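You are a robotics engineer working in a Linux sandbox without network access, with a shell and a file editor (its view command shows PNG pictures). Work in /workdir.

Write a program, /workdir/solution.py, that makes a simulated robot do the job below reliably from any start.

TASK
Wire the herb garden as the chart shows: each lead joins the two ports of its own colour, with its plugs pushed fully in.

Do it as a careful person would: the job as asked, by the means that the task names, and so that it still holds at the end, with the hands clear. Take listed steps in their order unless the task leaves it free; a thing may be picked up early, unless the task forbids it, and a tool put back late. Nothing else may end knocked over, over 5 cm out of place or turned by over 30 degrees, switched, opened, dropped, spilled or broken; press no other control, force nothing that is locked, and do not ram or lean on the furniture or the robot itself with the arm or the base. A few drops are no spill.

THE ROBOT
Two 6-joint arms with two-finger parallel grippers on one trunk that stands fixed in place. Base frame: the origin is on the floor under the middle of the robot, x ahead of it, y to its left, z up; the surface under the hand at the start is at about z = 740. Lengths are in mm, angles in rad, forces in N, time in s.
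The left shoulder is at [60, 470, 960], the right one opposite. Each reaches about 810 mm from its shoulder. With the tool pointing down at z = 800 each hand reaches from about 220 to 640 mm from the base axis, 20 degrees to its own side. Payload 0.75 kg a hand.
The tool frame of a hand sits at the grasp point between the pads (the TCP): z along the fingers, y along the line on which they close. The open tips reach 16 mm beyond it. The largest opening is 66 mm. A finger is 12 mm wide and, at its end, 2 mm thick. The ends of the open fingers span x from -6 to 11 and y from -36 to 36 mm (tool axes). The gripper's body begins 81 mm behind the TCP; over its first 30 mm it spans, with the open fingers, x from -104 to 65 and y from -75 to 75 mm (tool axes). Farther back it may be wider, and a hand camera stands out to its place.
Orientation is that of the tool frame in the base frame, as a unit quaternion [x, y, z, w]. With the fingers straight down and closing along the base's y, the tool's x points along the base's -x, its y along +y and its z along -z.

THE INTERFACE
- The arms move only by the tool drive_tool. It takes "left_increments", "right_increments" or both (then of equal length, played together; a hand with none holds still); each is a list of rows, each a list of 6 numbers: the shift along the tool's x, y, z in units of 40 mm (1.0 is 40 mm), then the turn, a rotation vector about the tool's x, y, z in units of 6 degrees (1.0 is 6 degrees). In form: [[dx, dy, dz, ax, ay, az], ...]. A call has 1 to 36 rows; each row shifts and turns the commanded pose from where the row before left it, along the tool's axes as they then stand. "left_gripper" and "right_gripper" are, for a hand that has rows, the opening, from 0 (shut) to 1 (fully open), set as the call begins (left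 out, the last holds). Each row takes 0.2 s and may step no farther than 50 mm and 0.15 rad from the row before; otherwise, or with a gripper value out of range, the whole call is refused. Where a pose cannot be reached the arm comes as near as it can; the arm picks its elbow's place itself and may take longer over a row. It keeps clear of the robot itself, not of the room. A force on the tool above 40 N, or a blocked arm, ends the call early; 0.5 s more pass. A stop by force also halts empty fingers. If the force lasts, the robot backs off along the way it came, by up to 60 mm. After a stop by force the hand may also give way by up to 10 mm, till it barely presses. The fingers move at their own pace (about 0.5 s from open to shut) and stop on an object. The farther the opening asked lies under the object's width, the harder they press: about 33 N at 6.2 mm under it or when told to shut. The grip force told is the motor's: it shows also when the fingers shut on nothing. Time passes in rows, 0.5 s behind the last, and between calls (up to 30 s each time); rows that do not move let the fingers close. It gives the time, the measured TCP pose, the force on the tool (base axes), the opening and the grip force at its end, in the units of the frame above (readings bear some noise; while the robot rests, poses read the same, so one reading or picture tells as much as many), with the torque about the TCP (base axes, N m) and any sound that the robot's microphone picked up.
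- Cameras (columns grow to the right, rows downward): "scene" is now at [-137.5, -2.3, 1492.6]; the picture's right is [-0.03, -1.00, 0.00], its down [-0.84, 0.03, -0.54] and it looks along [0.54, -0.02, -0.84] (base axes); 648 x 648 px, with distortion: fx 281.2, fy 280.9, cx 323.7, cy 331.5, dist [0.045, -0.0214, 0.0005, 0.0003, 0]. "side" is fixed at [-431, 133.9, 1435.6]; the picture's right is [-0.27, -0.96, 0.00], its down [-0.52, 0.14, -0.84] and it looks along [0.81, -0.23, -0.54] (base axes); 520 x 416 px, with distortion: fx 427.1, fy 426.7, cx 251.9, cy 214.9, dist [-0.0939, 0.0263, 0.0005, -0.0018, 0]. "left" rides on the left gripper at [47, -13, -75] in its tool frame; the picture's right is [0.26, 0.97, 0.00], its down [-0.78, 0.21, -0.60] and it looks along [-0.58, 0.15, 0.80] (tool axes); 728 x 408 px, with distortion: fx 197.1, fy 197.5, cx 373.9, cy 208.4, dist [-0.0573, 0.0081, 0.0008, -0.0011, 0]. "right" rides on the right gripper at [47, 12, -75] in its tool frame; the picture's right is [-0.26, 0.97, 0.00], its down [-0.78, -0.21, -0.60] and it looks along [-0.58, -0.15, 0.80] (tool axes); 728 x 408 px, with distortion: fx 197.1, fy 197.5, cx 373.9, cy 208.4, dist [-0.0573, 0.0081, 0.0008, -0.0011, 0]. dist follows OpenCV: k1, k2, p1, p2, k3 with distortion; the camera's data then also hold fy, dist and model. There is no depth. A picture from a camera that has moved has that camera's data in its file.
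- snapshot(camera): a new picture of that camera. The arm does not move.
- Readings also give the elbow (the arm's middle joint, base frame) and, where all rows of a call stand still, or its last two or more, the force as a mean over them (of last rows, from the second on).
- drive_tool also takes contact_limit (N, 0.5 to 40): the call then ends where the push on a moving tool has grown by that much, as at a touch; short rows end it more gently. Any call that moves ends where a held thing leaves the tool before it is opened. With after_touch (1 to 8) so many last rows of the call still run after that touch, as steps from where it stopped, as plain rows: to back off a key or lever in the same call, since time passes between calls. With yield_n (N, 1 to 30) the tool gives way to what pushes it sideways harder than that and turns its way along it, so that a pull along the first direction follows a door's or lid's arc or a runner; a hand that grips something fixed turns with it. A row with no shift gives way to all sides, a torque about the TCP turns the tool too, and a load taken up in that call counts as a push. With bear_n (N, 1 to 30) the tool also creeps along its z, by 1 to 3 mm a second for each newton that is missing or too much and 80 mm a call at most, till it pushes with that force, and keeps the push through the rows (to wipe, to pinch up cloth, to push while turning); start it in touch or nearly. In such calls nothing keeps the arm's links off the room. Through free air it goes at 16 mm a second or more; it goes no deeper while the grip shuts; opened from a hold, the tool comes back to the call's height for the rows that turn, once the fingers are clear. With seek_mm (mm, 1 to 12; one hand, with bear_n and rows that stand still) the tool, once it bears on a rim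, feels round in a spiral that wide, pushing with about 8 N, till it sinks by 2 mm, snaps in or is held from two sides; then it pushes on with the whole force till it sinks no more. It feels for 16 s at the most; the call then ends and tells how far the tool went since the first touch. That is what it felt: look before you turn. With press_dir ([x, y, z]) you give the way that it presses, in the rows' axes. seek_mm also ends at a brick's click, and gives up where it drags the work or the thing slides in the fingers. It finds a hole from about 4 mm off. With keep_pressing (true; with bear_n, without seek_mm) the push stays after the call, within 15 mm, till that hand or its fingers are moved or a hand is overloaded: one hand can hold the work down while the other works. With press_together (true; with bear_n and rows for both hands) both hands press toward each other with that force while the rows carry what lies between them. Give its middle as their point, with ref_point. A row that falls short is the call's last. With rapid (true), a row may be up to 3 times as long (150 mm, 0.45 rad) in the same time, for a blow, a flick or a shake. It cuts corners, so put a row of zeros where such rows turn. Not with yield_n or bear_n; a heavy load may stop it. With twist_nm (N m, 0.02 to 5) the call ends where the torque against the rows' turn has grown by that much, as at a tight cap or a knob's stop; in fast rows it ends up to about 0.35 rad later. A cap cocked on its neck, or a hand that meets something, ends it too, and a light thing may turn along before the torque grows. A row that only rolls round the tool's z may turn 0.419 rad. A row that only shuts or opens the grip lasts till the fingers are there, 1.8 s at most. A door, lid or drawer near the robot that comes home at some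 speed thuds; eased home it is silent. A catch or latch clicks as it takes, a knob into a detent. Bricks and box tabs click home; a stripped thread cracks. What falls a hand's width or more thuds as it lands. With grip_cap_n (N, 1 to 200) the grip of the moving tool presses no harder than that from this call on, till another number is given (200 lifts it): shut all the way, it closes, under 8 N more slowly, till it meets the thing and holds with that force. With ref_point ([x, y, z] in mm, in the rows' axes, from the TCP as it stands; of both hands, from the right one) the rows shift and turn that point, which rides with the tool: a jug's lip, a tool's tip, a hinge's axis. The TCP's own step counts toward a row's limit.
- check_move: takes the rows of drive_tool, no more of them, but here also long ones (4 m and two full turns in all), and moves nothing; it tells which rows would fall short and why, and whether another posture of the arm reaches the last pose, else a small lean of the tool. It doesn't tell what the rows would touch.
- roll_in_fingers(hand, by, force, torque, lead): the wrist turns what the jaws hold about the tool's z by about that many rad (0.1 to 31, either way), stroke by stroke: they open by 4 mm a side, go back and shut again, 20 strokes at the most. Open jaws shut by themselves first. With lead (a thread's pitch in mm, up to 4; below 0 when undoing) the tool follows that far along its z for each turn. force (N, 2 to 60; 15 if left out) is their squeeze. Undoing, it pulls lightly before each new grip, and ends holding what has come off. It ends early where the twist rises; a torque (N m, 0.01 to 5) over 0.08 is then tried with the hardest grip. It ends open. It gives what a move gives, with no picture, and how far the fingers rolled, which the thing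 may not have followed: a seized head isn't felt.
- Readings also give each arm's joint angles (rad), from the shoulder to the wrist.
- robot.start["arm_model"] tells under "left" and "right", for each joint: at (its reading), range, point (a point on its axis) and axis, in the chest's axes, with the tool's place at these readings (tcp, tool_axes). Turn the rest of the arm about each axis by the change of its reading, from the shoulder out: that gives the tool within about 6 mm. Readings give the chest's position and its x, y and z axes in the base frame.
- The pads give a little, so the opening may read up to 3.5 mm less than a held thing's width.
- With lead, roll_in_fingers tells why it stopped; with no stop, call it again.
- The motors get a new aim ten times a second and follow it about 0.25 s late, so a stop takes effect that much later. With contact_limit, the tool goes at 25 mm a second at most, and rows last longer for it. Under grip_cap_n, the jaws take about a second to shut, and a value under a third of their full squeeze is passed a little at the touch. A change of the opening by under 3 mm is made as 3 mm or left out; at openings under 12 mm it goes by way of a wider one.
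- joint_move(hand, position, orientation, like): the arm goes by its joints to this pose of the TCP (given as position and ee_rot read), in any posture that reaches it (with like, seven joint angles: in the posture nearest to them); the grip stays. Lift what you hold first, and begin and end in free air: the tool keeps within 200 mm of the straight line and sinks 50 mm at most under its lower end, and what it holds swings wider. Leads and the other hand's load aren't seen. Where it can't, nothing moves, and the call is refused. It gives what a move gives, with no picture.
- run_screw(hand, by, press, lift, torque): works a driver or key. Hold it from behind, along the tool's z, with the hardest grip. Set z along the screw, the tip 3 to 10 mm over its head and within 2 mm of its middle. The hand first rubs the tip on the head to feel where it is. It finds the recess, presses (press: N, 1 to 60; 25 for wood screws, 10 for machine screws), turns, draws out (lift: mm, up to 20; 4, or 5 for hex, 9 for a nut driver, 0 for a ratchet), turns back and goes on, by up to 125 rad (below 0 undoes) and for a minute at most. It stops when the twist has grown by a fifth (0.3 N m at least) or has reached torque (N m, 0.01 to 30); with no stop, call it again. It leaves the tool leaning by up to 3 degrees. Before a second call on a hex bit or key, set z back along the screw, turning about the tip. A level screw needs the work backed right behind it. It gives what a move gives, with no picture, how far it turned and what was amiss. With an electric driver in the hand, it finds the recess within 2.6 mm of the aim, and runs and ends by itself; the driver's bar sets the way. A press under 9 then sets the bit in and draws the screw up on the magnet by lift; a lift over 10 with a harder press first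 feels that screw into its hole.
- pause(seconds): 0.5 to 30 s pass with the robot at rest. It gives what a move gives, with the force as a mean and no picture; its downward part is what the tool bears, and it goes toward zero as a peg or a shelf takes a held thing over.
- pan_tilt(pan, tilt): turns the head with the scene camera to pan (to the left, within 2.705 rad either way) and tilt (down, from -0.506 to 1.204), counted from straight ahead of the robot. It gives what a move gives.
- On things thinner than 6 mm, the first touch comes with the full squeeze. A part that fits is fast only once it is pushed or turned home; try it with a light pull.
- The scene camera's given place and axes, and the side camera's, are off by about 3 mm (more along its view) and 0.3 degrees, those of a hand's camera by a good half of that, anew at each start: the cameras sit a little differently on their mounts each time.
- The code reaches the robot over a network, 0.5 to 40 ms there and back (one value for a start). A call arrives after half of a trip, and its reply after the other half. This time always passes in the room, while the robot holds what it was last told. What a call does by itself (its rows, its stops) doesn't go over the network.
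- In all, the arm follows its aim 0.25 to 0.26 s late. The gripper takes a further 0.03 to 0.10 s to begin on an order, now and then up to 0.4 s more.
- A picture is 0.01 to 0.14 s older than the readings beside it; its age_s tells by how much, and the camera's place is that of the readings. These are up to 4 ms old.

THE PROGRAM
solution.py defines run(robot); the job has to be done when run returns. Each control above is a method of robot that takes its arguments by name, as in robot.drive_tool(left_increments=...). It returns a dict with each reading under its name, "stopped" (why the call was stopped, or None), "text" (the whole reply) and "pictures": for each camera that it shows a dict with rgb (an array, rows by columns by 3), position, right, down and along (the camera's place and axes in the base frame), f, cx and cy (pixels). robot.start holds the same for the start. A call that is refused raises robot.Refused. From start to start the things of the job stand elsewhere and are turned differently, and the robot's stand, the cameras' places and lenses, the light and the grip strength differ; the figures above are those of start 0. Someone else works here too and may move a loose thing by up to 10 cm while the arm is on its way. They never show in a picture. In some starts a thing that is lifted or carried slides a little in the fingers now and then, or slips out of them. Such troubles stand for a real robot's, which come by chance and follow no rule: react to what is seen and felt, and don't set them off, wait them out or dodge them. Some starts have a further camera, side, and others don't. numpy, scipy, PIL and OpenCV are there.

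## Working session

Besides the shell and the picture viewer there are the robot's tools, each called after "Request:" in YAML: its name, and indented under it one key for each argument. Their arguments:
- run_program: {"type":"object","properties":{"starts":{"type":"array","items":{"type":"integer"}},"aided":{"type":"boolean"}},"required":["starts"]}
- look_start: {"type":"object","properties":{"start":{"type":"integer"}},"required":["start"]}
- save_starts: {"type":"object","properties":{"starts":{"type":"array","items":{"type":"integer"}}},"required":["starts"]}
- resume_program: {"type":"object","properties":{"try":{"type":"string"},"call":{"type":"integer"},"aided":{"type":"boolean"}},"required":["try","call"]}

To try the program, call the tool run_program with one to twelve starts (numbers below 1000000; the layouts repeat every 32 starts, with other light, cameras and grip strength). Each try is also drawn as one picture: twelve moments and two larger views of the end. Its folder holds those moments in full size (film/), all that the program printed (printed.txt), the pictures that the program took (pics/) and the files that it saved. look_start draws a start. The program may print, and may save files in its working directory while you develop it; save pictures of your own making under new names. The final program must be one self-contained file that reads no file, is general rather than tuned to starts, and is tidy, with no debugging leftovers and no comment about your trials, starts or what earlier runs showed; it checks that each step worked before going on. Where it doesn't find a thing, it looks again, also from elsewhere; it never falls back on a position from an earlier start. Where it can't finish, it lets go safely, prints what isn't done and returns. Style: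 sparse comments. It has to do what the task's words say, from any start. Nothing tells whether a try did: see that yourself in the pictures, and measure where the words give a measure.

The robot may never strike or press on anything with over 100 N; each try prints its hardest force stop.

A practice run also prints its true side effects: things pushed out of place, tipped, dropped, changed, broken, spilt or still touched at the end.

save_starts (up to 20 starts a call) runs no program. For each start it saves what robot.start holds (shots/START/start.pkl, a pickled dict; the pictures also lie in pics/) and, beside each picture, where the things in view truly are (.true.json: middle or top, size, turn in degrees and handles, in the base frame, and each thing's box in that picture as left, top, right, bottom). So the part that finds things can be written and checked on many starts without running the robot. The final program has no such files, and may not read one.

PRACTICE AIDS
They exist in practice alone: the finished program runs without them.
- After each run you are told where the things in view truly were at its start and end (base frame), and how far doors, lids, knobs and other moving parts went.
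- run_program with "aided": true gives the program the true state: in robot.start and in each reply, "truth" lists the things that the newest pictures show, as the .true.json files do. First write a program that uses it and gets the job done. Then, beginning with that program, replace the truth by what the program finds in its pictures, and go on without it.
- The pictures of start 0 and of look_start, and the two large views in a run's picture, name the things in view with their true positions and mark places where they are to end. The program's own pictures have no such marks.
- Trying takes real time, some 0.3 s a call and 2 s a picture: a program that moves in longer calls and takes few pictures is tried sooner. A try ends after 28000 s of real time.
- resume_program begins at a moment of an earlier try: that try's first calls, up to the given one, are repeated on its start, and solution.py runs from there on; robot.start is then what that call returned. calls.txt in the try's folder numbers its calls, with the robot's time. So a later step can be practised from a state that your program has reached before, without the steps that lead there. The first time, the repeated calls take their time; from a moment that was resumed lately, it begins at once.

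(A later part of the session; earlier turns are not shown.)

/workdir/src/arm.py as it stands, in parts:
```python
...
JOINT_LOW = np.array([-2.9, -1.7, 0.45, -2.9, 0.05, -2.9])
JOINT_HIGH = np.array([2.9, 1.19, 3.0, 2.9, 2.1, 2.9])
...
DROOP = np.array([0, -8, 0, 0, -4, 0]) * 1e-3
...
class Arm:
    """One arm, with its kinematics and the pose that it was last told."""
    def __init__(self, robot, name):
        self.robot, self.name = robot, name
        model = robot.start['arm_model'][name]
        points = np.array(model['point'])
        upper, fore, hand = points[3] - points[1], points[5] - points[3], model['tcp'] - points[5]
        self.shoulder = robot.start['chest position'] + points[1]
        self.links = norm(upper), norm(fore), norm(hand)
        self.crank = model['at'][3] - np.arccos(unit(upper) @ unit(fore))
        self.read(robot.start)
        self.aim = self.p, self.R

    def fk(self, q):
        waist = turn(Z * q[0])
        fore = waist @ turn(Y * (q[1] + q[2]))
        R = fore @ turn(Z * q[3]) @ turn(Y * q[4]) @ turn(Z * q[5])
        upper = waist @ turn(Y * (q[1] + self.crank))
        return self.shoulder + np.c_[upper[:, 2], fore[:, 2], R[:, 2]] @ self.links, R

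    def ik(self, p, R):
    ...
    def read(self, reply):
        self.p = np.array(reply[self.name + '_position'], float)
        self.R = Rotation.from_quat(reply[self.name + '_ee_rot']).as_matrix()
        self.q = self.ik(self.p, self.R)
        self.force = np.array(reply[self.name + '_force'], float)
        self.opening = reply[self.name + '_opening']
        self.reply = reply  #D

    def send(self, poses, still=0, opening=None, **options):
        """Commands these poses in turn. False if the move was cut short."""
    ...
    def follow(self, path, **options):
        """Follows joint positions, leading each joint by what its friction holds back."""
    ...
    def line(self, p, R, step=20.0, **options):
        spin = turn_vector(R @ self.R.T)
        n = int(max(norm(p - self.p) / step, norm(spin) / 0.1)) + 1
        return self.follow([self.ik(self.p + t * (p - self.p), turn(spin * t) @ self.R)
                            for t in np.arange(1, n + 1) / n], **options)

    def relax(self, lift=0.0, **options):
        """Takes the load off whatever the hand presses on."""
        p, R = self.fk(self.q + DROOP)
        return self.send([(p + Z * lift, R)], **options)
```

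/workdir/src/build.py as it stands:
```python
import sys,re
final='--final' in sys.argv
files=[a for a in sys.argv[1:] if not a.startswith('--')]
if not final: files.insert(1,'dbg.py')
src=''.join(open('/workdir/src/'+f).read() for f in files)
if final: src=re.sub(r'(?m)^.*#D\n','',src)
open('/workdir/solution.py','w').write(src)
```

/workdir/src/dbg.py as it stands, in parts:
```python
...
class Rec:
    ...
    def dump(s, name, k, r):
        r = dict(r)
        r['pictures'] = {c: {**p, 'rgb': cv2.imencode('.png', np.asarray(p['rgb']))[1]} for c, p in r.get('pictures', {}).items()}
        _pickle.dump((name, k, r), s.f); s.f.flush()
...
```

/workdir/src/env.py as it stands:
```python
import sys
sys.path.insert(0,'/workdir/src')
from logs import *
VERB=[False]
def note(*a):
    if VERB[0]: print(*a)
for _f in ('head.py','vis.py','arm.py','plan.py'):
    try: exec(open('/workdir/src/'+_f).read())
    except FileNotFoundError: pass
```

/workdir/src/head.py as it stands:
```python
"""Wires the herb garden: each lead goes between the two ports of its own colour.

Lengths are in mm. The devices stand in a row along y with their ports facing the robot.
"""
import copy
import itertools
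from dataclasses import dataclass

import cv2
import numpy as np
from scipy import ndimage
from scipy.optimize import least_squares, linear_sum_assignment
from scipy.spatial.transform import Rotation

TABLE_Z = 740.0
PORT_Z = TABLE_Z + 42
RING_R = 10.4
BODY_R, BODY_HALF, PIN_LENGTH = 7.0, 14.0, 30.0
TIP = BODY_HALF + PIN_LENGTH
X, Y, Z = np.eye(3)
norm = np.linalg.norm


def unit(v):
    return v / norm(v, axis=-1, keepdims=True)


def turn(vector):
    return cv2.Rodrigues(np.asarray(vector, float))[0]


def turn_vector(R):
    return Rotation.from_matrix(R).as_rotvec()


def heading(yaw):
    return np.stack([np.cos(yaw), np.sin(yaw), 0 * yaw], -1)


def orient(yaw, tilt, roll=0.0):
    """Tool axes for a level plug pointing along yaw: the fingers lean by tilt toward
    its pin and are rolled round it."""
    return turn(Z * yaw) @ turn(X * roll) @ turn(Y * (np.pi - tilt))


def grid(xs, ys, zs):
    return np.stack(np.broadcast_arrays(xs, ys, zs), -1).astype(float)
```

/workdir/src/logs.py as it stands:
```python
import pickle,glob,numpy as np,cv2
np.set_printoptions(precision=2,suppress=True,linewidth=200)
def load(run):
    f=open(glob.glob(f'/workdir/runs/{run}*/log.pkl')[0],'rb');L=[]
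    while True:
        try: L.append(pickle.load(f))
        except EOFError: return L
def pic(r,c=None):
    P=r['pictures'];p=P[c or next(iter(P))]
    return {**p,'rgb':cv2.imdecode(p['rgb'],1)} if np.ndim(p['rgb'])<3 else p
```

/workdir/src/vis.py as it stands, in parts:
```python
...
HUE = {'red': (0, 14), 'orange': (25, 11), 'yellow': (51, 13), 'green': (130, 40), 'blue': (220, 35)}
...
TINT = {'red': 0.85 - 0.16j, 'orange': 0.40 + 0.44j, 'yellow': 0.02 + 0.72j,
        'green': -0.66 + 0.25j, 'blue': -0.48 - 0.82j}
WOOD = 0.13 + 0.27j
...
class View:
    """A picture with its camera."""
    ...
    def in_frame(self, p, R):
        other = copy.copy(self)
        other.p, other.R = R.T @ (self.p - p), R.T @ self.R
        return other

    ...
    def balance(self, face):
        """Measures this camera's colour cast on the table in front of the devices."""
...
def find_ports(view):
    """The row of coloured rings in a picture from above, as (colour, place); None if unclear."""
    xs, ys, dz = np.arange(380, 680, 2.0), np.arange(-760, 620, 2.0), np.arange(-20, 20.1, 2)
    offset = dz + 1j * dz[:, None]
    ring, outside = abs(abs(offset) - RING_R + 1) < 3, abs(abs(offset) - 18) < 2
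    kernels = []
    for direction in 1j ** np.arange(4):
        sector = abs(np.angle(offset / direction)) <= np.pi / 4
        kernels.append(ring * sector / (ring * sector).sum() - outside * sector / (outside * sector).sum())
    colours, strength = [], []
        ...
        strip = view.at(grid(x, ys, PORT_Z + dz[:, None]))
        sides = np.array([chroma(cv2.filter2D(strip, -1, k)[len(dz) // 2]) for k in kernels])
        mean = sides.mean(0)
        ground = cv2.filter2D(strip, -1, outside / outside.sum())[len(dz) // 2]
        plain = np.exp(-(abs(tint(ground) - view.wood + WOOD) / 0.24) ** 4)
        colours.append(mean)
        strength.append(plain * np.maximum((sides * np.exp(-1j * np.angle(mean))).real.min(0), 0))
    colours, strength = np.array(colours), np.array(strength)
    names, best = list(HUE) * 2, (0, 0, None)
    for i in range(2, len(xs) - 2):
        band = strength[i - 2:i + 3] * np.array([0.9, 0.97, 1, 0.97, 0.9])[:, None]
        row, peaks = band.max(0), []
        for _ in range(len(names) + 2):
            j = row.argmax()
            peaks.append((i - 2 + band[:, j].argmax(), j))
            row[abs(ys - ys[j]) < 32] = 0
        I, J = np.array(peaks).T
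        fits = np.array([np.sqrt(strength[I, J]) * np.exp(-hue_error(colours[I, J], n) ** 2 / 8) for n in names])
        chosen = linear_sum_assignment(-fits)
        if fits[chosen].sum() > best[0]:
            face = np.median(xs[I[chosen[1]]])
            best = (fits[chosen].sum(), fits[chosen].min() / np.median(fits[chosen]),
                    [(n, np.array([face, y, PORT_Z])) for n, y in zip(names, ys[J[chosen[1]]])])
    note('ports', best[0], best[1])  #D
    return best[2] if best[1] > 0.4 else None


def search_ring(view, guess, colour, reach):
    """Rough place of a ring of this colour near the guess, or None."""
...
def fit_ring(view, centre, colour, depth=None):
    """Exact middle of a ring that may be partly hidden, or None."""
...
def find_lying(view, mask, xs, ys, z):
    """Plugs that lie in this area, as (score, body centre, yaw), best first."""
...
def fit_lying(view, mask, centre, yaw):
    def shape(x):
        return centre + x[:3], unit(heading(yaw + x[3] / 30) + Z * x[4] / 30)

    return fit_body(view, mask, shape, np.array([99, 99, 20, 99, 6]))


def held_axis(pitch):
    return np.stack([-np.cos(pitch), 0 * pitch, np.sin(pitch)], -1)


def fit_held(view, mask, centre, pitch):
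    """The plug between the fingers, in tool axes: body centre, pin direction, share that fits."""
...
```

```bash
cd /workdir/src; python3 - <<'E'
s=open('vis.py').read()
s=s.replace('''as (colour, place); None if unclear."""''','''as how sure and a list of (colour, place)."""''')
s=s.replace("list(HUE) * 2, (0, 0, None)","list(HUE) * 2, (0, 0, [])")
s=s.replace("    return best[2] if best[1] > 0.4 else None\n","    return best[1:]\n")
open('vis.py','w').write(s)
s=open('arm.py').read()
s=s.replace('''        self.read(robot.start)
''','''        self.sounds = []
        self.read(robot.start)
''')
s=s.replace('''        self.reply = reply  #D
''','''        self.sounds.append(str(reply.get('heard') or ''))
        self.reply = reply  #D
''')
a=s.index('    def relax')
s=s[:a]+'''    def travel(self, p, R, **options):
        """A long move: the wrist joints turn evenly while the hand keeps to the straight line."""
        goal = self.ik(p, R)
        n = int(max(norm(p - self.p) / 35, abs(goal - self.q).max() / 0.08)) + 1
        path = []
        for t in np.arange(1, n + 1) / n:
            q, place = self.q + t * (goal - self.q), self.p + t * (p - self.p)
            for _ in range(4):
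                here = self.fk(q)[0]
                J = np.array([self.fk(q + 1e-3 * e)[0] - here for e in np.eye(6)[:3]]).T * 1e3
                q[:3] += np.linalg.solve(J.T @ J + 900 * np.eye(3), J.T @ (place - here))
                q[:3] = np.clip(q[:3], np.minimum(JOINT_LOW, goal)[:3], np.maximum(JOINT_HIGH, goal)[:3])
            path.append(q)
        return self.follow(path, **options)

    def strain(self, p, R):
        """Zero for an easy posture, more near the limits, infinite out of reach."""
        q = self.ik(p, R)
        wrist = p - self.links[2] * R[:, 2] - self.shoulder
        if (q < JOINT_LOW).any() or (q > JOINT_HIGH).any() or np.hypot(*wrist[:2]) < 100:
            return np.inf
        return 30 * max(q[1] - 1.05, 0) + 40 * max(0.35 - q[4], 0)

    def relax(self, ease=0.0, **options):
        """Takes the load off whatever the hand presses on; ease takes weight off the shoulder too."""
        return self.send([self.fk(self.q + DROOP - ease * np.eye(6)[1])], **options)

    def grip(self, opening):
        self.send([], still=2, opening=opening)

    def touch_down(self, p, R, up, least):
        """Goes to p and on against up, till the fingertips rest on something."""
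        self.line(p, R, 3)
        lag = min((self.p - p) @ up, 2.0)
        for drop in np.arange(2.5, least + 2.5, 2.5):
            if (self.p - p) @ up + drop - 2.5 - lag > 3 or not self.line(p - up * drop, R, 2.5):
                break
        self.relax(0.01)

    def press(self, force, sway=0.0, pivot=None):
        """Pushes along x with this force, giving way sideways and swaying round the pivot."""
        rows, options = np.zeros((12, 6)), dict(yield_n=2)
        if sway:
            angle = np.linspace(0, 4 * np.pi, 17)
            lean = sway * grid(0, np.sin(angle), np.cos(angle)) @ self.R
            steps = np.diff(np.vstack([np.zeros(3), lean, np.zeros((3, 3))]), axis=0)
            rows = np.c_[0 * steps, steps / 6]
            options = dict(ref_point=(self.R.T @ (pivot - self.p)).tolist())
        reply = self.robot.drive_tool(**{self.name + '_increments': rows.tolist()}, bear_n=force,
                                      press_dir=(self.R.T @ X).tolist(), **options)
        self.read(reply)
        note('      press', force, sway, self.p, self.force, reply.get('heard'), reply['stopped'])  #D
        self.aim = self.p, self.R

    def resync(self):
        """Makes the pose that was reached the commanded one."""
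        quaternion = Rotation.from_matrix(self.R).as_quat().tolist()
        self.aim = self.p, self.R
        try:
            self.read(self.robot.joint_move(hand=self.name, position=self.p.tolist(), orientation=quaternion,
                                            like=self.joints))
            note('      resync', self.p - self.aim[0], self.force)  #D
        except self.robot.Refused as refusal:
            print('joint move refused:', refusal)
'''
s=s.replace('''        self.force = np''','''        self.joints = list(reply[self.name + '_joint angles'])
        self.force = np''')
open('arm.py','w').write(s)
E
cat > plan.py <<'E'

# ---------------------------------------------------------------- planning

TRAVEL_Z = TABLE_Z + 88
CLEAR_OF_FACE = 125.0
MARGIN = 5.0
PAD_X = 5.0


@dataclass(eq=False)
class Port:
    colour: str
    place: np.ndarray
    filled: bool = False


@dataclass(eq=False)
class Plug:
    colour: str
    centre: np.ndarray
    yaw: float


@dataclass
class Grasp:
    arm: Arm
    tilt: float
    roll: float
    along: float = -3.0
    side: float = 0.0
    opening: float = 25.0

    def pose(self, centre, yaw):
        """The hand round a lying plug, with a fingertip on the table."""
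        R = orient(yaw, self.tilt, self.roll)
        tips = grid(np.array([[-1], [11]]), np.array([-1, 1]) * (self.opening / 2 + 1), 16)
        depth = ((tips @ R[2]).min() + BODY_R - PAD_X * R[2, 0]) / R[2, 2]
        return centre + self.along * heading(yaw) - R @ [PAD_X, self.side, depth], R

    def up(self, yaw):
        return turn(Z * yaw) @ turn(X * self.roll) @ Z


def hand_hull(opening):
    """Points on the outside of the fingers, the gripper's body, its cameras and the wrist."""
    points = [(x, side * (opening / 2 + 2 + 33 * min(k, 1)), 16 - 51 * k)
              for k in np.arange(0, 1.6, 0.125) for side in (-1, 1) for x in (-1 - 9 * k, 11 + 4 * k)]
    for box in (((-20, 20), (-75, 75), (-81, -111)), ((30, 65), (-30, 30), (-62, -100)),
                ((-104,), (-25, 25), (-88, -140)), ((-45, 45), (-45, 45), (-220,))):
        points += itertools.product(*box)
    return np.array(points)


def held_pose(tip, pitch, mouth, roll):
    """The hand's pose that puts a held plug's tip at the mouth, pointing along x."""
    R = orient(0, pitch, roll)
    return mouth - R @ tip, R


def nominal_tip(tilt):
    return np.array([PAD_X, 0, 13]) + (TIP + 3) * held_axis(tilt)


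class Planner:
    """Chooses hands and postures, with places as the scene camera sees them."""

    def __init__(self, arms, ports):
        self.arms, self.ports = arms, ports
        self.face = ports[0].place[0]
        self.entries = {}

    def clearance(self, p, R, opening):
        P = p + hand_hull(opening) @ R.T
        ahead, height = self.face - P[:, 0], P[:, 2] - TABLE_Z
        gaps = [np.maximum(ahead, height - 65), np.maximum(ahead + 8, height - 165), ahead + 25]
        for port in self.ports:
            if port.filled:
                d = P - port.place
                gaps.append(norm(d - np.clip(d[:, :1], -40, 0) * X, axis=1) - BODY_R)
        return np.min(gaps)

    def entry(self, arm, port, tilt):
        """Cost and roll of the best posture in which this hand can push a plug into the port."""
        key = arm.name, port, round(tilt, 3)
        if key not in self.entries:
            options = []
            for roll in np.radians([0, 6, -6, 12, -12, 18, -18, 24, -24]):
                p, R = held_pose(nominal_tip(tilt), tilt, port.place, roll)
                strain = max(arm.strain(p + X * d, R) for d in (-30, 10, PIN_LENGTH + 12))
                if np.isfinite(arm.strain(*self.gate(p, R))):
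                    options.append((strain + 12 * abs(roll) + 60 * max(abs(roll) - 0.33, 0), roll))
            self.entries[key] = min(options, default=(np.inf, 0))
        return self.entries[key]

    def gate(self, p, R):
        """A pose from which p is reached in a straight line, and in which the hand may swing freely."""
        return np.array([min(p[0], self.face - CLEAR_OF_FACE), p[1], max(p[2], TRAVEL_Z)]), R

    def grasp_cost(self, grasp, centre, yaw):
        p, R = grasp.pose(centre, yaw)
        strain = grasp.arm.strain(p, R)
        if not np.isfinite(strain):
            return np.inf
        for q in (p + Y * 10 + X * 6, p - Y * 10 + X * 6, self.gate(p + 60 * grasp.up(yaw), R)[0]):
            if not np.isfinite(grasp.arm.strain(q, R)):
                return np.inf
        gap = self.clearance(p, R, grasp.opening)
        return (0.5 * strain + 22 * abs(grasp.roll) + 0.25 * max(MARGIN + 8 - gap, 0)
                + 100 * max(MARGIN - gap, 0))

    def direct(self, plug, ports):
        """The cheapest way from the table straight into one of these ports: cost, grasp, port, roll."""
        best = 60, None, None, None
        for arm, port, tilt in itertools.product(self.arms, ports, np.radians([30, 25, 37])):
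            cost, entry_roll = self.entry(arm, port, tilt)
            cost += 20 * abs(tilt - np.radians(30))
            for roll in np.radians([0, 8, -8, 15, -15]) if cost < best[0] else []:
                grasp = Grasp(arm, tilt, roll)
                total = cost + self.grasp_cost(grasp, plug.centre, plug.yaw)
                if total < best[0]:
                    best = total, grasp, port, entry_roll
        return best if best[1] else None

    def any_grasp(self, plug):
        """The best grasp that will do for moving a plug on the table."""
        best = 2000, None
        for arm, tilt, roll in itertools.product(self.arms, np.radians([15, 0, 30, -15]),
                                                 np.radians([0, 10, -10, 18, -18, 26, -26, 34, -34])):
            grasp = Grasp(arm, tilt, roll, along=0.0, opening=25.0 if abs(roll) < 0.4 else 22.0)
            cost = self.grasp_cost(grasp, plug.centre, plug.yaw) + 25 * abs(tilt * roll) + 3 * abs(tilt - 0.3)
            if cost < best[0]:
                best = cost, grasp
        return best[1]

    def free_spot(self, view, plug, grasp, ports, avoid=()):
        """Where to lay a held plug so that it can be taken well: a Plug, or None."""
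        xs = np.arange(self.face - 220, self.face - 99, 8.0)
        ys = np.arange(-620, 480, 10.0)
        centres = grid(xs[:, None], ys, TABLE_Z + BODY_R).reshape(-1, 1, 3)
        yaws = np.radians(np.arange(-135, 136, 22.5))
        a = heading(yaws)
        busy = np.minimum(3 * np.max([view.mask(c, False) * (0.3 if c == plug.colour else 1) for c in TINT], 0), 1)
        cost = 0.0
        for along, side in itertools.product(range(-24, 49, 6), range(-24, 25, 6)):
            weight = 1.0 if abs(along) < 19 and abs(side) < 19 else 0.3 if abs(side) < 13 else 0.05
            cost = cost + weight * view.at(centres + along * a + side * np.cross(Z, a) - 3 * Z, busy)
        cost = 4 * cost + norm(centres - plug.centre, axis=-1) / 60 + 1.5 * (1 - a @ heading(plug.yaw))
        cost += np.maximum(centres[..., 0] - self.face + 140, 0) / 12
        cost[(centres + TIP * a)[..., 0] < self.face - 245] = np.inf
        for place in avoid:
            cost[norm(centres[:, 0] - place, axis=-1) < 35] += 20
        ends = [p for p in self.ports if p.colour == plug.colour]
        for end in (p for p in ends if p.filled):
            slack = max(norm(plug.centre - end.place), norm(ends[0].place - ends[1].place) + 170)
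            cost[norm(centres[:, 0] - end.place, axis=-1) > slack] = np.inf

        def within(arm, tilt, reach):
            wrist = centres - a * 210 * np.sin(tilt) + Z * 210 * np.cos(tilt)
            return norm(wrist - arm.shoulder, axis=-1) < reach

        cost[~within(grasp.arm, grasp.tilt, 590)] = np.inf
        takers = [arm for arm in self.arms
                  if any(np.isfinite(self.entry(arm, p, t)[0]) for p in ports for t in np.radians([30, 37]))]
        cost += 40 * ~np.any([within(arm, np.radians(33), 575) for arm in takers or self.arms], 0)
        cost += np.min([norm(centres - p.place, axis=-1) for p in ports], 0) / 100
        level = Grasp(grasp.arm, grasp.tilt, 0.0, grasp.along)
        best = np.inf, None
        for k in np.argsort(cost, axis=None)[:250]:
            i, j = np.unravel_index(k, cost.shape)
            if cost[i, j] >= best[0]:
                break
            spot = Plug(plug.colour, centres[i, 0], yaws[j])
            total = cost[i, j] + 0.3 * self.grasp_cost(level, spot.centre, spot.yaw)
            if total < best[0]:
                onward = self.direct(spot, ports)
                total += 0.5 * onward[0] if onward else 50
            if total < best[0]:
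                best = total, spot
        note('   spot', best)  #D
        return best[1]
E
cat > job.py <<'E'

# ---------------------------------------------------------------- the job

MAX_ROUNDS = 45


class Job:
    def __init__(self, robot):
        self.robot = robot
        self.arms = [Arm(robot, 'left'), Arm(robot, 'right')]
        self.wood = {}
        self.grip_offset = {arm.name: np.zeros(3) for arm in self.arms}
        self.ports, self.planner, self.scene = [], None, None
        self.failures = []
        self.fresh = None

    # ---- looking

    def look(self, camera):
        view = View(self.robot.snapshot(camera=camera)['pictures'][camera], self.wood.get(camera, WOOD))
        note('      pic', self.robot.n, camera)  #D
        if camera not in self.wood and self.planner:
            self.wood[camera] = view.balance(self.planner.face)
        return view

    def survey_ports(self):
        best = 0, []
        for pan, tilt in ((-0.05, 0.95), (0.1, 0.85), (-0.2, 1.05), (0.0, 0.75)):
            self.robot.pan_tilt(pan=pan, tilt=tilt)
            view = self.look('scene')
            view.balance(500)
            best = max(best, find_ports(view), key=lambda found: found[0])
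            if best[0] > 0.5:
                break
        if best[0] > 0.15:
            self.ports = [Port(*found) for found in best[1]]
            self.planner = Planner(self.arms, self.ports)
        note('ports', [(p.colour, p.place) for p in self.ports])  #D

    def free_ports(self, colour):
        return [p for p in self.ports if p.colour == colour and not p.filled]

    def survey_plugs(self):
        view = self.scene = self.look('scene')
        face, plugs = self.planner.face, []
        for colour in TINT:
            count = len(self.free_ports(colour))
            if not count:
                continue
            found = find_lying(view, view.mask(colour), np.arange(face - 285, face - 7, 2.0),
                               np.arange(-740, 600, 2.0), TABLE_Z + BODY_R)
            note('  ', colour, [(round(float(s), 2), c[:2], round(np.degrees(y) % 360)) for s, c, y in found[:3]])  #D
            found = [(score - 0.15 * self.failed_at(colour, c, 'unseen'), c, yaw) for score, c, yaw in found]
            found.sort(key=lambda f: -f[0])
            plugs += [Plug(colour, c, yaw) for score, c, yaw in found[:count] if score > 0.2]
        return plugs

    def failed_at(self, colour, place, *kinds):
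        return sum(c == colour and norm(p - place) < 25 and (kind in kinds or not kinds)
                   for c, p, kind in self.failures)

    def fail(self, plug, kind):
        note('   FAIL', plug.colour, kind)  #D
        self.failures.append((plug.colour, plug.centre, kind))

    def sight_plug(self, arm, colour, centre, reach):
        """A lying plug as the hand's camera sees it: view, centre and yaw; or None."""
        view = self.look(arm.name)
        mask, g = view.mask(colour), np.arange(-reach, reach + 0.1, 1.5)
        found = find_lying(view, mask, centre[0] + g, centre[1] + g, centre[2])
        for score, c, yaw in sorted(found, key=lambda f: norm(f[1] - centre) / 150 - f[0])[:2]:
            fit = fit_lying(view, mask, c, yaw) if score > 0.45 else None
            note('      lying', score, c, np.degrees(yaw), fit)  #D
            if fit and fit[2] > 0.35 and abs(fit[0][2] - centre[2]) < 25:
                return view, fit[0], np.arctan2(fit[1][1], fit[1][0])
        return None

    def sight_port(self, arm, port, tilt, roll):
        """Looks at a port between the open fingers, in the posture that will plug it."""
        mouth, tip = port.place, nominal_tip(tilt)
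        for back, reach in ((30, 32), (15, 12), (15, 12)):
            p, R = held_pose(tip, tilt, mouth - X * back, roll)
            if back > 20:
                self.approach(arm, p + Z * 12, R, opening=54)
            else:
                arm.line(p + Z * 6, R, 8)
            view = self.look(arm.name)
            ring = search_ring(view, mouth, port.colour, reach)
            ring = None if ring is None else fit_ring(view, ring, port.colour)
            if ring is None:
                return None
            shift, mouth = norm(ring - mouth), ring
            if shift < 8:
                break
        note('   mouth', mouth, mouth - port.place)  #D
        return mouth

    # ---- moving

    def withdraw(self, arm):
        p, R = self.planner.gate(arm.p, arm.R)
        if norm(p - arm.p) > 3:
            arm.line(p, R)

    def approach(self, arm, p, R, **options):
        self.withdraw(arm)
        arm.travel(*self.planner.gate(p, R), **options)
        arm.line(p, R, 15)

    def park(self, arm):
        if self.planner:
            self.withdraw(arm)
            arm.line(arm.p + Z * max(TRAVEL_Z + 40 - arm.p[2], 0), arm.R)
        arm.travel(np.array([290, arm.shoulder[1] * 1.03, TABLE_Z + 290]), orient(0, -0.2))
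        arm.resync()

    # ---- handling

    def fit_fingers(self, view, colour, grasp, centre, yaw):
        """Shifts and narrows the grasp so that the fingers come down beside the plug and on nothing else."""
        foreign = np.max([view.mask(c) for c in TINT if c != colour], 0)
        a, b = heading(yaw), np.cross(Z, heading(yaw))
        along, side = np.arange(-24, 46.0), np.arange(-26, 26.1, 0.5)
        points = centre + along[:, None, None] * a + side[:, None] * b
        busy = np.maximum(view.at(points - 4 * Z, foreign),
                          view.at(points - 4 * Z, view.mask(colour)) * (abs(side) > 13))
        busy[:, abs(side) < 7] = view.at(points + 5 * Z, foreign)[:, abs(side) < 7]
        options = []
        for at, left, right in itertools.product((0, 3, -3, 6), (12.5, 11, 9.5), (12.5, 11, 9.5)):
            left, right = min(left, grasp.opening / 2), min(right, grasp.opening / 2)
            zone = busy[abs(along - grasp.along - at + 1) < 9][:, (side < left + 3.5) & (side > -right - 3.5)]
            options.append((zone.sum() * 0.5 + 1.2 * abs(at) + 2 * (25 - left - right), zone.sum() * 0.5, at, left, right))
        _, blocked, at, left, right = min(options)
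        covered = busy[along > 4][:, abs(side) < 4].sum() * 0.5
        note('      fingers blocked', blocked, 'at', at, left, right, 'covered', covered)  #D
        return (Grasp(grasp.arm, grasp.tilt, grasp.roll, grasp.along + at, (right - left) / 2, left + right),
                blocked, covered > 8)

    def pick(self, plug, grasp):
        """Takes a plug off the table. Gives its centre in tool axes, or None."""
        arm, centre, yaw = grasp.arm, plug.centre, plug.yaw
        offset = self.grip_offset[arm.name]
        p, R = grasp.pose(centre, yaw)
        self.approach(arm, p + 70 * grasp.up(yaw) - 20 * heading(yaw), R, opening=grasp.opening + 4)
        for reach, height in ((50, 36), (25, 16), (18, None)):
            seen = self.sight_plug(arm, plug.colour, centre, reach)
            if seen is None:
                return self.fail(plug, 'unseen')
            view, moved, (centre, yaw) = seen[0], norm((seen[1] - centre)[:2]), seen[1:]
            p, R = grasp.pose(centre, yaw)
            if heading(yaw) @ heading(plug.yaw) < 0.9:
                plug.centre, plug.yaw = plug.centre + min(moved, 12) * heading(plug.yaw) * 0, yaw
                return self.fail(plug, 'turned')
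            if moved > reach - 12 or not np.isfinite(arm.strain(p, R) + 0):
                if moved > reach - 12:
                    return self.fail(plug, 'moved')
            if height:
                arm.line(p + height * grasp.up(yaw) - R @ offset, R, 10)
        grasp, blocked, covered = self.fit_fingers(view, plug.colour, grasp, centre, yaw)
        p, R = grasp.pose(centre, yaw)
        p, up = p - R @ offset, grasp.up(yaw)
        arm.line(p + 11 * up, R, 3, opening=grasp.opening)
        arm.touch_down(p + 4 * up, R, up, 14)
        note('      touch', R.T @ (arm.p - p), arm.force)  #D
        if grasp.opening > 20:
            arm.grip(17)
            arm.touch_down(arm.p - 2 * Z, R, Z, 6)
        note('      touch', R.T @ (arm.p - p), arm.force)  #D
        held = arm.R.T @ (centre - arm.p) * [1, 0, 1] + offset * Y
        arm.grip(0)
        note('      shut', arm.opening, held)  #D
        if not 10.5 < arm.opening < 15:
            arm.grip(grasp.opening)
            arm.line(arm.p + 40 * up, R, 10)
            return self.fail(plug, 'missed')
        if covered:
            arm.line(arm.p + 6 * up, R, 6)
            arm.line(arm.p - 45 * heading(yaw) + 4 * up, R, 10)
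        arm.line(arm.p + 40 * up, R, 10)
        self.withdraw(arm)
        if arm.opening < 10:
            return self.fail(plug, 'slipped')
        return held

    def lay(self, plug, grasp, ports):
        """Puts the held plug down where there is room for the next grasp."""
        arm = grasp.arm
        avoid = [p for c, p, _ in self.failures if c == plug.colour]
        spot = self.planner.free_spot(self.scene, plug, grasp, ports, avoid)
        if spot is None:
            spot = Plug(plug.colour, np.array([min(arm.p[0], self.planner.face - CLEAR_OF_FACE), arm.p[1],
                                               TABLE_Z + BODY_R]), plug.yaw)
        p, R = Grasp(arm, grasp.tilt, 0.0, grasp.along).pose(spot.centre, spot.yaw)
        self.approach(arm, p + Z * 30, R)
        arm.touch_down(p + Z * 14, R, Z, 32)
        note('      laid', arm.p - p, arm.opening)  #D
        arm.grip(22)
        arm.line(arm.p + Z * 40, R, 10)
        self.fresh = spot

    def sight_held(self, arm, colour, centre, pitch):
        view = self.look(arm.name)
        fit = fit_held(view.in_frame(arm.p, arm.R), view.mask(colour), centre, pitch)
        note('      held', fit and (fit[0], round(np.degrees(np.arctan2(fit[1][2], -fit[1][0])), 1), round(fit[2], 2)), arm.opening, self.truth(colour, arm))  #D
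        if fit is None or fit[2] < 0.25:
            return view, centre, pitch
        return view, fit[0], np.arctan2(fit[1][2], -fit[1][0])

    def truth(self, colour, arm):  #D
        return [(t['centre'], t['yaw'], t['tilt']) for t in self.robot.truth if t['name'] == colour + ' plug' and norm(arm.p - t['centre']) < 70]  #D

    def enter(self, arm, port, mouth, roll, centre, pitch):
        """Brings the held plug's pin into the port. Gives the plug's place in the hand and the mouth, or None."""
        view, centre, pitch = self.sight_held(arm, port.colour, centre, pitch)
        self.grip_offset[arm.name] = centre * Y
        p, R = held_pose(centre + TIP * held_axis(pitch), pitch, mouth, roll)
        self.approach(arm, p - X * 28, R)
        for miss in ((0, 0), (0, 0), (0, 2.5), (0, -2.5), (2.5, 0), (-2.5, 0)):
            for _ in range(3):
                arm.line(p - X * 10, R, 4)
                if arm.opening < 10:
                    return None
                view, centre, pitch = self.sight_held(arm, port.colour, centre, pitch)
                ring = search_ring(view, mouth, port.colour, 6)
                ring = fit_ring(view, mouth if ring is None else ring, port.colour, mouth[0])
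                if ring is not None and norm(ring - mouth) < 6:
                    mouth = ring
                tip = centre + TIP * held_axis(pitch)
                error = arm.p + arm.R @ tip - mouth
                note('      aim', error)  #D
                if abs(turn_vector(R @ orient(0, pitch, roll).T)).max() > 0.04:
                    R = orient(0, pitch, roll)
                p = mouth - R @ tip
                if norm(error[1:]) < 4:
                    break
            target = p + [0, *miss]
            arm.line(target - X * 4, R, 2)
            error = (arm.p + arm.R @ tip - mouth - [0, *miss]) * [0, 1, 1]
            arm.line(target + X * 11 - 0.5 * error, R, 1.5)
            reached = arm.p + arm.R @ tip - mouth
            note('      entered', error, reached, arm.force)  #D
            if reached[0] > 5.5:
                return centre, pitch, mouth
            arm.line(target - X * 16, R, 5)
        return None

    def push_home(self, arm, port, centre, pitch, mouth):
        """Pushes till the plug snaps in with its body against the face."""
        arm.sounds.clear()
        for force, sway in ((14, 0), (18, 3), (20, 0), (22, 4), (26, 0), (26, 5)):
            arm.press(force, sway, mouth)
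            arm.send([], still=1)  #D
            note('      after', arm.p, arm.force)  #D
            view, centre, pitch = self.sight_held(arm, port.colour, centre, pitch)
            depth = (arm.p + arm.R @ (centre + TIP * held_axis(pitch)) - mouth)[0]
            snapped = any('snap' in sound for sound in arm.sounds)
            note('      depth', depth, snapped)  #D
            if snapped and depth > PIN_LENGTH - 2.5:
                return True
        return snapped

    def plug_in(self, plug, grasp, port, roll):
        arm = grasp.arm
        mouth = self.sight_port(arm, port, grasp.tilt, roll)
        if mouth is None:
            return self.fail(plug, 'no port')
        held = self.pick(plug, grasp)
        if held is None:
            return
        inside = self.enter(arm, port, mouth, roll, held, grasp.tilt)
        if inside is None:
            self.fail(plug, 'no entry')
            if arm.opening > 10:
                self.lay(plug, grasp, [port])
            return
        port.filled = self.push_home(arm, port, *inside)
        note('   RESULT', port.colour, port.filled)  #D
        arm.resync()
        arm.grip(24)
        arm.line(arm.p + turn(X * roll) @ [-8, 0, 38], arm.R, 8)
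        self.look(arm.name)  #D
        note('      final', self.truth(port.colour, arm))  #D

    # ---- deciding

    def wanted_ports(self, plug, plugs):
        """The free ports of the plug's colour, the one on its own side of the lead first."""
        ports = sorted(self.free_ports(plug.colour), key=lambda p: p.place[1])
        mates = [p for p in plugs if p.colour == plug.colour and p is not plug]
        return ports[::-1] if mates and mates[0].centre[1] < plug.centre[1] else ports

    def step(self, plugs):
        """Deals with one plug: those near the devices first, before others are plugged in over them."""
        face = self.planner.face

        def urgency(plug):
            just_laid = self.fresh and self.fresh.colour == plug.colour and norm(self.fresh.centre - plug.centre) < 40
            return face - plug.centre[0] - 200 * bool(just_laid) + 60 * self.failed_at(plug.colour, plug.centre)

        def in_front(port, plug):
            return any(p is not plug and face - p.centre[0] < 95 and abs(p.centre[1] - port.place[1]) < 75
                       for p in plugs)

        plugs = sorted(plugs, key=urgency)
        for patient, plug in itertools.product((True, False), plugs):
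            ports = self.wanted_ports(plug, plugs)
            way = self.planner.direct(plug, ports[:1])
            if way and in_front(way[2], plug):
                if patient:
                    continue
                way = None if face - plug.centre[0] < 95 else way
            self.fresh = None
            if way:
                note('PLUG', plug, way[1].arm.name, np.degrees([way[1].tilt, way[1].roll, way[3]]), way[2].place, way[0])  #D
                self.plug_in(plug, *way[1:])
                return way[1].arm
            grasp = self.planner.any_grasp(plug)
            if grasp:
                note('MOVE', plug, grasp.arm.name, np.degrees([grasp.tilt, grasp.roll]))  #D
                if self.pick(plug, grasp) is not None:
                    self.lay(plug, grasp, ports[:1])
                return grasp.arm
        return None

    def run(self):
        for arm in self.arms:
            self.park(arm)
        self.survey_ports()
        if not self.ports:
            print('Not done: the ports were not found.')
            return
        for _ in range(MAX_ROUNDS):
            if all(port.filled for port in self.ports):
                break
            arm = self.step(self.survey_plugs())
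            if arm is None:
                break
            self.park(arm)
        for port in self.ports:
            if not port.filled:
                print('Not done: the %s port at y = %.0f has no plug pushed home.' % (port.colour, port.place[1]))


def run(robot):
    robot = Rec(robot)  #D
    Job(robot).run()
E
cat > t3.py <<'E'
from env import *
import json,time
class R: pass
for s in range(32):
    st=pickle.load(open(f'../shots/{s}/start.pkl','rb'));v=View(st['pictures']['scene']);v.balance(500);r=R();r.start=st
    try: found=pickle.load(open(f'/tmp/ports{s}.pkl','rb'))
    except: found=find_ports(v)[1];pickle.dump(found,open(f'/tmp/ports{s}.pkl','wb'))
    ports=[Port(*f) for f in found];arms=[Arm(r,'left'),Arm(r,'right')];P=Planner(arms,ports);t=time.time();o=[]
    for c in TINT:
        F=sorted(find_lying(v,v.mask(c),np.arange(P.face-285,P.face-7,2.),np.arange(-740,600,2.),747)[:2],key=lambda f:f[1][1])
        for f,port in zip(F,sorted([p for p in ports if p.colour==c],key=lambda p:p.place[1])):
            pl=Plug(c,f[1],f[2]);w=P.direct(pl,[port])
            if w: o.append('%s:%s%.0f/%.0f/%.0f'%(c[0],w[1].arm.name[0].upper(),*np.degrees([w[1].tilt,abs(w[1].roll),abs(w[3])])))
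            else:
                g=P.any_grasp(pl);sp=g and P.free_spot(v,pl,g,[port]);ok=sp and P.direct(sp,[port])
                o.append('%s:[%s]'%(c[0],g and '%s%.0f/%.0f d%.0f %s'%(g.arm.name[0].upper(),*np.degrees([g.tilt,abs(g.roll)]),P.face-pl.centre[0],'' if ok else 'X')))
    print(s,' '.join(o),'%.0fs'%(time.time()-t))
E
python3 t3.py
```

```text
0 r:R30/8/0 r:L30/0/0 o:R30/0/12 o:[L15/0 d202 ] y:R30/0/0 y:R30/8/12 g:R30/0/6 g:R30/0/0 b:R30/0/12 b:R30/0/0 0s
1 r:R30/15/12 r:L30/0/6 o:R30/0/12 o:[L15/0 d186 ] y:R30/0/18 y:[L0/0 d116 ] g:R30/0/0 g:[L15/0 d119 ] b:R30/0/6 b:R30/0/0 1s
2 r:[R0/18 d42 ] r:L30/0/6 o:R30/0/18 o:L37/0/24 y:R30/0/12 y:L25/15/0 g:R30/0/0 g:[L15/0 d171 ] b:R30/0/6 b:R30/0/0 1s
3 r:R30/15/0 r:L30/0/0 o:R30/0/18 o:[L15/0 d220 ] y:R30/0/12 y:[R30/0 d102 ] g:R25/0/0 g:[L15/0 d118 ] b:R30/0/12 b:[R15/34 d43 ] 1s
4 r:R30/15/0 r:L30/0/6 o:R30/0/18 o:L30/0/24 y:R30/0/0 y:L30/0/0 g:R30/0/0 g:[L15/0 d143 ] b:R30/0/6 b:R30/0/0 0s
5 r:R30/0/0 r:L30/8/6 o:R30/0/18 o:L37/0/24 y:R30/0/12 y:L30/0/0 g:R30/0/0 g:[L15/0 d136 ] b:R30/15/6 b:R30/0/0 0s
6 r:[R0/34 d30 ] r:[L0/26 d24 ] o:R30/0/18 o:[L15/0 d153 ] y:R30/0/0 y:[L0/18 d52 ] g:R30/8/6 g:[L15/18 d45 ] b:R30/0/12 b:L37/0/24 1s
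7 r:R30/15/0 r:L30/15/0 o:R30/0/12 o:[L15/0 d159 ] y:R30/0/0 y:R30/0/18 g:R30/0/6 g:R30/0/0 b:R30/0/18 b:R30/0/0 0s
8 r:R30/8/0 r:L30/8/6 o:R30/0/18 o:L30/0/24 y:R30/0/12 y:L25/0/0 g:R30/0/0 g:[L15/0 d118 ] b:R30/0/6 b:[L0/18 d46 ] 1s
9 r:R37/0/18 r:L30/0/6 o:R30/0/12 o:L37/0/18 y:[R15/0 d194 ] y:L30/0/0 g:[L15/10 d234 ] g:[L15/0 d114 ] b:R30/8/0 b:L30/0/12 1s
10 r:[R0/34 d34 ] r:[L0/18 d54 ] o:[R-15/10 d50 ] o:[L15/0 d94 ] y:[R0/34 d18 ] y:R30/0/0 g:R30/0/6 g:R30/0/0 b:R30/0/18 b:R30/8/0 1s
11 r:[R0/26 d37 ] r:L30/0/6 o:R30/0/18 o:R37/15/0 y:R30/0/12 y:L25/15/0 g:R30/0/0 g:[L15/0 d117 ] b:R30/0/6 b:R30/0/0 1s
12 r:[R30/18 d36 ] r:L30/0/6 o:R30/0/18 o:[L15/0 d234 ] y:R30/0/0 y:L25/15/12 g:R25/0/0 g:[L15/0 d147 ] b:R30/0/6 b:R30/0/0 1s
13 r:R30/8/0 r:L30/0/6 o:R30/0/12 o:L30/0/24 y:R30/0/12 y:L30/0/0 g:[R0/26 d37 ] g:[L15/18 d41 ] b:R30/0/6 b:R30/0/0 1s
14 r:R30/0/0 r:L30/0/6 o:R30/0/18 o:L30/0/24 y:R30/8/12 y:L30/8/0 g:[R0/18 d46 ] g:[L0/34 d36 ] b:R30/0/6 b:R30/0/0 1s
15 r:[R15/26 d32 ] r:L30/0/0 o:R30/0/18 o:[L15/0 d219 ] y:R30/0/12 y:[L0/0 d101 ] g:[R0/26 d32 ] g:[L0/18 d44 ] b:R30/0/12 b:R30/0/0 1s
16 r:R30/0/0 r:L30/8/6 o:R30/0/18 o:L30/0/24 y:[R0/34 d35 ] y:[L-15/26 d33 ] g:R30/0/0 g:[L15/0 d117 ] b:R30/0/6 b:L30/0/18 1s
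17 r:[R0/18 d46 ] r:L30/8/6 o:R30/0/18 o:R37/8/0 y:R30/0/12 y:[L-15/18 d39 ] g:R30/0/0 g:[L15/0 d171 ] b:R30/0/6 b:R30/0/0 1s
18 r:[R0/34 d38 ] r:[L0/34 d39 ] o:R30/0/18 o:R37/8/0 y:R30/0/12 y:[L15/0 d204 ] g:R30/0/0 g:[L15/0 d115 ] b:R30/0/6 b:R30/0/0 1s
19 r:[R15/18 d41 ] r:L30/15/6 o:R30/0/18 o:L37/0/24 y:R30/0/12 y:L30/8/0 g:R30/0/0 g:[L15/0 d153 ] b:R30/0/6 b:L30/0/18 1s
20 r:[R0/18 d45 ] r:L30/8/0 o:R30/0/18 o:[L15/0 d120 ] y:R30/0/12 y:[L0/18 d51 ] g:R30/0/6 g:[L15/0 d145 ] b:R30/0/12 b:R30/0/0 1s
21 r:R30/15/0 r:[L0/18 d44 ] o:R30/0/18 o:R30/0/0 y:R30/0/12 y:[L0/0 d125 ] g:R30/0/6 g:[L15/0 d148 ] b:R30/0/12 b:[L0/34 d23 ] 1s
22 r:R37/8/18 r:L30/0/6 o:R30/0/12 o:L37/0/18 y:[R-15/26 d25 ] y:[L-15/26 d26 ] g:R30/0/0 g:[L15/0 d140 ] b:R30/0/0 b:L30/0/12 1s
23 r:R30/8/0 r:L30/0/6 o:R30/0/18 o:L30/0/24 y:R30/0/18 y:L25/0/0 g:R30/0/0 g:[L15/0 d114 ] b:R30/0/6 b:R30/0/0 0s
24 r:[R0/26 d27 ] r:[L0/34 d38 ] o:R30/8/18 o:L37/0/24 y:R30/0/12 y:L30/0/0 g:R30/15/0 g:[L15/0 d115 ] b:R30/0/6 b:R30/0/0 1s
25 r:R30/15/0 r:L30/0/6 o:R30/8/18 o:R37/8/0 y:R30/0/12 y:[R15/0 d97 ] g:R30/0/0 g:R37/15/0 b:R30/0/6 b:R25/15/0 0s
26 r:R30/15/12 r:L30/0/6 o:R30/0/18 o:[L15/0 d215 ] y:R30/0/18 y:[L0/18 d50 ] g:R30/8/0 g:[L15/0 d137 ] b:R30/0/6 b:R37/8/0 1s
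27 r:R30/15/0 r:L30/0/0 o:R30/0/12 o:R30/0/0 y:R30/0/0 y:R30/0/12 g:R30/15/6 g:[L0/18 d49 ] b:R30/0/18 b:R30/0/0 0s
28 r:R30/0/0 r:L30/8/0 o:R30/0/12 o:R30/0/0 y:[R0/18 d41 ] y:[L0/18 d41 ] g:R30/0/6 g:R30/0/0 b:R25/0/12 b:R25/0/0 1s
29 r:R25/8/24 r:L30/15/6 o:R30/0/12 o:L37/0/18 y:[R15/26 d33 ] y:[L0/0 d91 ] g:R30/0/0 g:[L15/0 d109 ] b:R30/0/0 b:L30/0/12 1s
30 r:R30/8/0 r:L30/0/0 o:R30/0/12 o:[L15/0 d195 ] y:R30/0/0 y:[R15/34 d17 ] g:[R30/26 d22 ] g:[L15/0 d142 ] b:R30/0/18 b:R30/0/0 1s
31 r:[R-15/26 d35 ] r:[L15/18 d44 ] o:R30/0/18 o:L30/0/24 y:R30/0/12 y:[L-15/0 d157 ] g:R30/0/0 g:[L15/0 d131 ] b:R30/0/6 b:R30/0/0 1s
```

```bash
cd /workdir/src; python3 - <<'E'
s=open('job.py').read()
a=s.index("            p, R = grasp.pose(centre, yaw)\n            if heading(yaw) @");b=s.index("            if height:")
s=s[:a]+'''            if heading(yaw) @ heading(plug.yaw) < 0.9:
                self.corrected = Plug(plug.colour, plug.centre, yaw)
                return self.fail(plug, 'turned')
            if moved > reach - 10:
                return self.fail(plug, 'moved')
            p, R = grasp.pose(centre, yaw)
'''+s[b:]
s=s.replace("        self.fresh = None\n\n    # ---- looking","        self.fresh = self.corrected = None\n\n    # ---- looking")
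s=s.replace('''if score > 0.2]
        return plugs
''','''if score > 0.2]
        for plug in plugs:
            if same(plug, self.corrected, 20):
                plug.yaw = self.corrected.yaw
        return plugs
''')
s=s.replace('''            just_laid = self.fresh and self.fresh.colour == plug.colour and norm(self.fresh.centre - plug.centre) < 40
            return face - plug.centre[0] - 200 * bool(just_laid) + 60 * self.failed_at(plug.colour, plug.centre)
''','''            setbacks = self.failed_at(plug.colour, plug.centre, 'unseen', 'missed', 'no port', 'no entry')
            return face - plug.centre[0] - 200 * same(plug, self.fresh, 40) + 60 * setbacks
''')
s=s.replace('''class Job:''','''def same(plug, other, within):
    return other is not None and other.colour == plug.colour and norm(other.centre - plug.centre) < within


class Job:''')
s=s.replace("        arm.grip(0)\n","        self.corrected = None\n        arm.grip(0)\n")
open('job.py','w').write(s)
E
echo 'cd /workdir/src; python3 build.py head.py vis.py arm.py plan.py job.py "$@"; python3 -m py_compile ../solution.py' > mk; chmod +x mk; ./mk
```

```text
(no output)
```

Request:
run_program:
  starts: [0]
  aided: true

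```text
start 0: the program ran to its end; ended at 2723 s after 2014 calls; force stops 40, the hardest at 58 N; side effects: none; picture: runs/013_start0/film.png
truly, at the start (base frame, mm): red lead middle [387.0, -70.0, 743.0]; red plug middle [376.0, 230.0, 747.0], turned 1.0 degrees; red plug middle [385.0, -369.0, 747.0], turned 175.0 degrees; yellow lead middle [341.0, -231.0, 745.0]; yellow plug middle [426.0, -44.0, 747.0], turned 142.0 degrees; yellow plug middle [332.0, -440.0, 747.0], turned 7.0 degrees; green lead middle [332.0, -101.0, 745.0]; green plug middle [339.0, 96.0, 747.0], turned 10.0 degrees; green plug middle [311.0, -297.0, 747.0], turned -178.0 degrees; blue lead middle [329.0, -175.0, 743.0]; blue plug middle [286.0, 108.0, 747.0], turned 8.0 degrees; blue plug middle [377.0, -458.0, 747.0], turned -172.0 degrees; orange lead middle [250.0, -66.0, 743.0]; orange plug middle [253.0, 250.0, 747.0], turned 0.0 degrees; orange plug middle [245.0, -382.0, 747.0], turned 179.0 degrees
truly, at the end (base frame, mm): red lead middle [343.0, 14.0, 761.0]; red plug middle [439.0, 185.0, 799.0], turned 143.0 degrees; red plug middle [451.0, -108.0, 782.0], turned -90.0 degrees; yellow lead middle [404.0, 145.0, 775.0]; yellow plug middle [438.0, 65.0, 782.0], turned 89.0 degrees; yellow plug middle [291.0, 105.0, 747.0], turned 113.0 degrees; green lead middle [334.0, -297.0, 763.0]; green plug middle [434.0, -234.0, 781.0], turned 88.0 degrees; green plug middle [447.0, -340.0, 782.0], turned 92.0 degrees; blue lead middle [328.0, -221.0, 750.0]; blue plug middle [299.0, 61.0, 747.0], turned 4.0 degrees; blue plug middle [446.0, -430.0, 782.0], turned -93.0 degrees; orange lead middle [241.0, -120.0, 746.0]; orange plug middle [285.0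, 162.0, 747.0], turned -123.0 degrees; orange plug middle [249.0, -413.0, 747.0], turned 10.0 degrees
Not done: the orange port at y = -188 has no plug pushed home.
Not done: the yellow port at y = 66 has no plug pushed home.
Not done: the red port at y = 198 has no plug pushed home.
Not done: the orange port at y = -526 has no plug pushed home.
Not done: the yellow port at y = -64 has no plug pushed home.
Not done: the green port at y = -234 has no plug pushed home.
Not done: the blue port at y = -150 has no plug pushed home.
```

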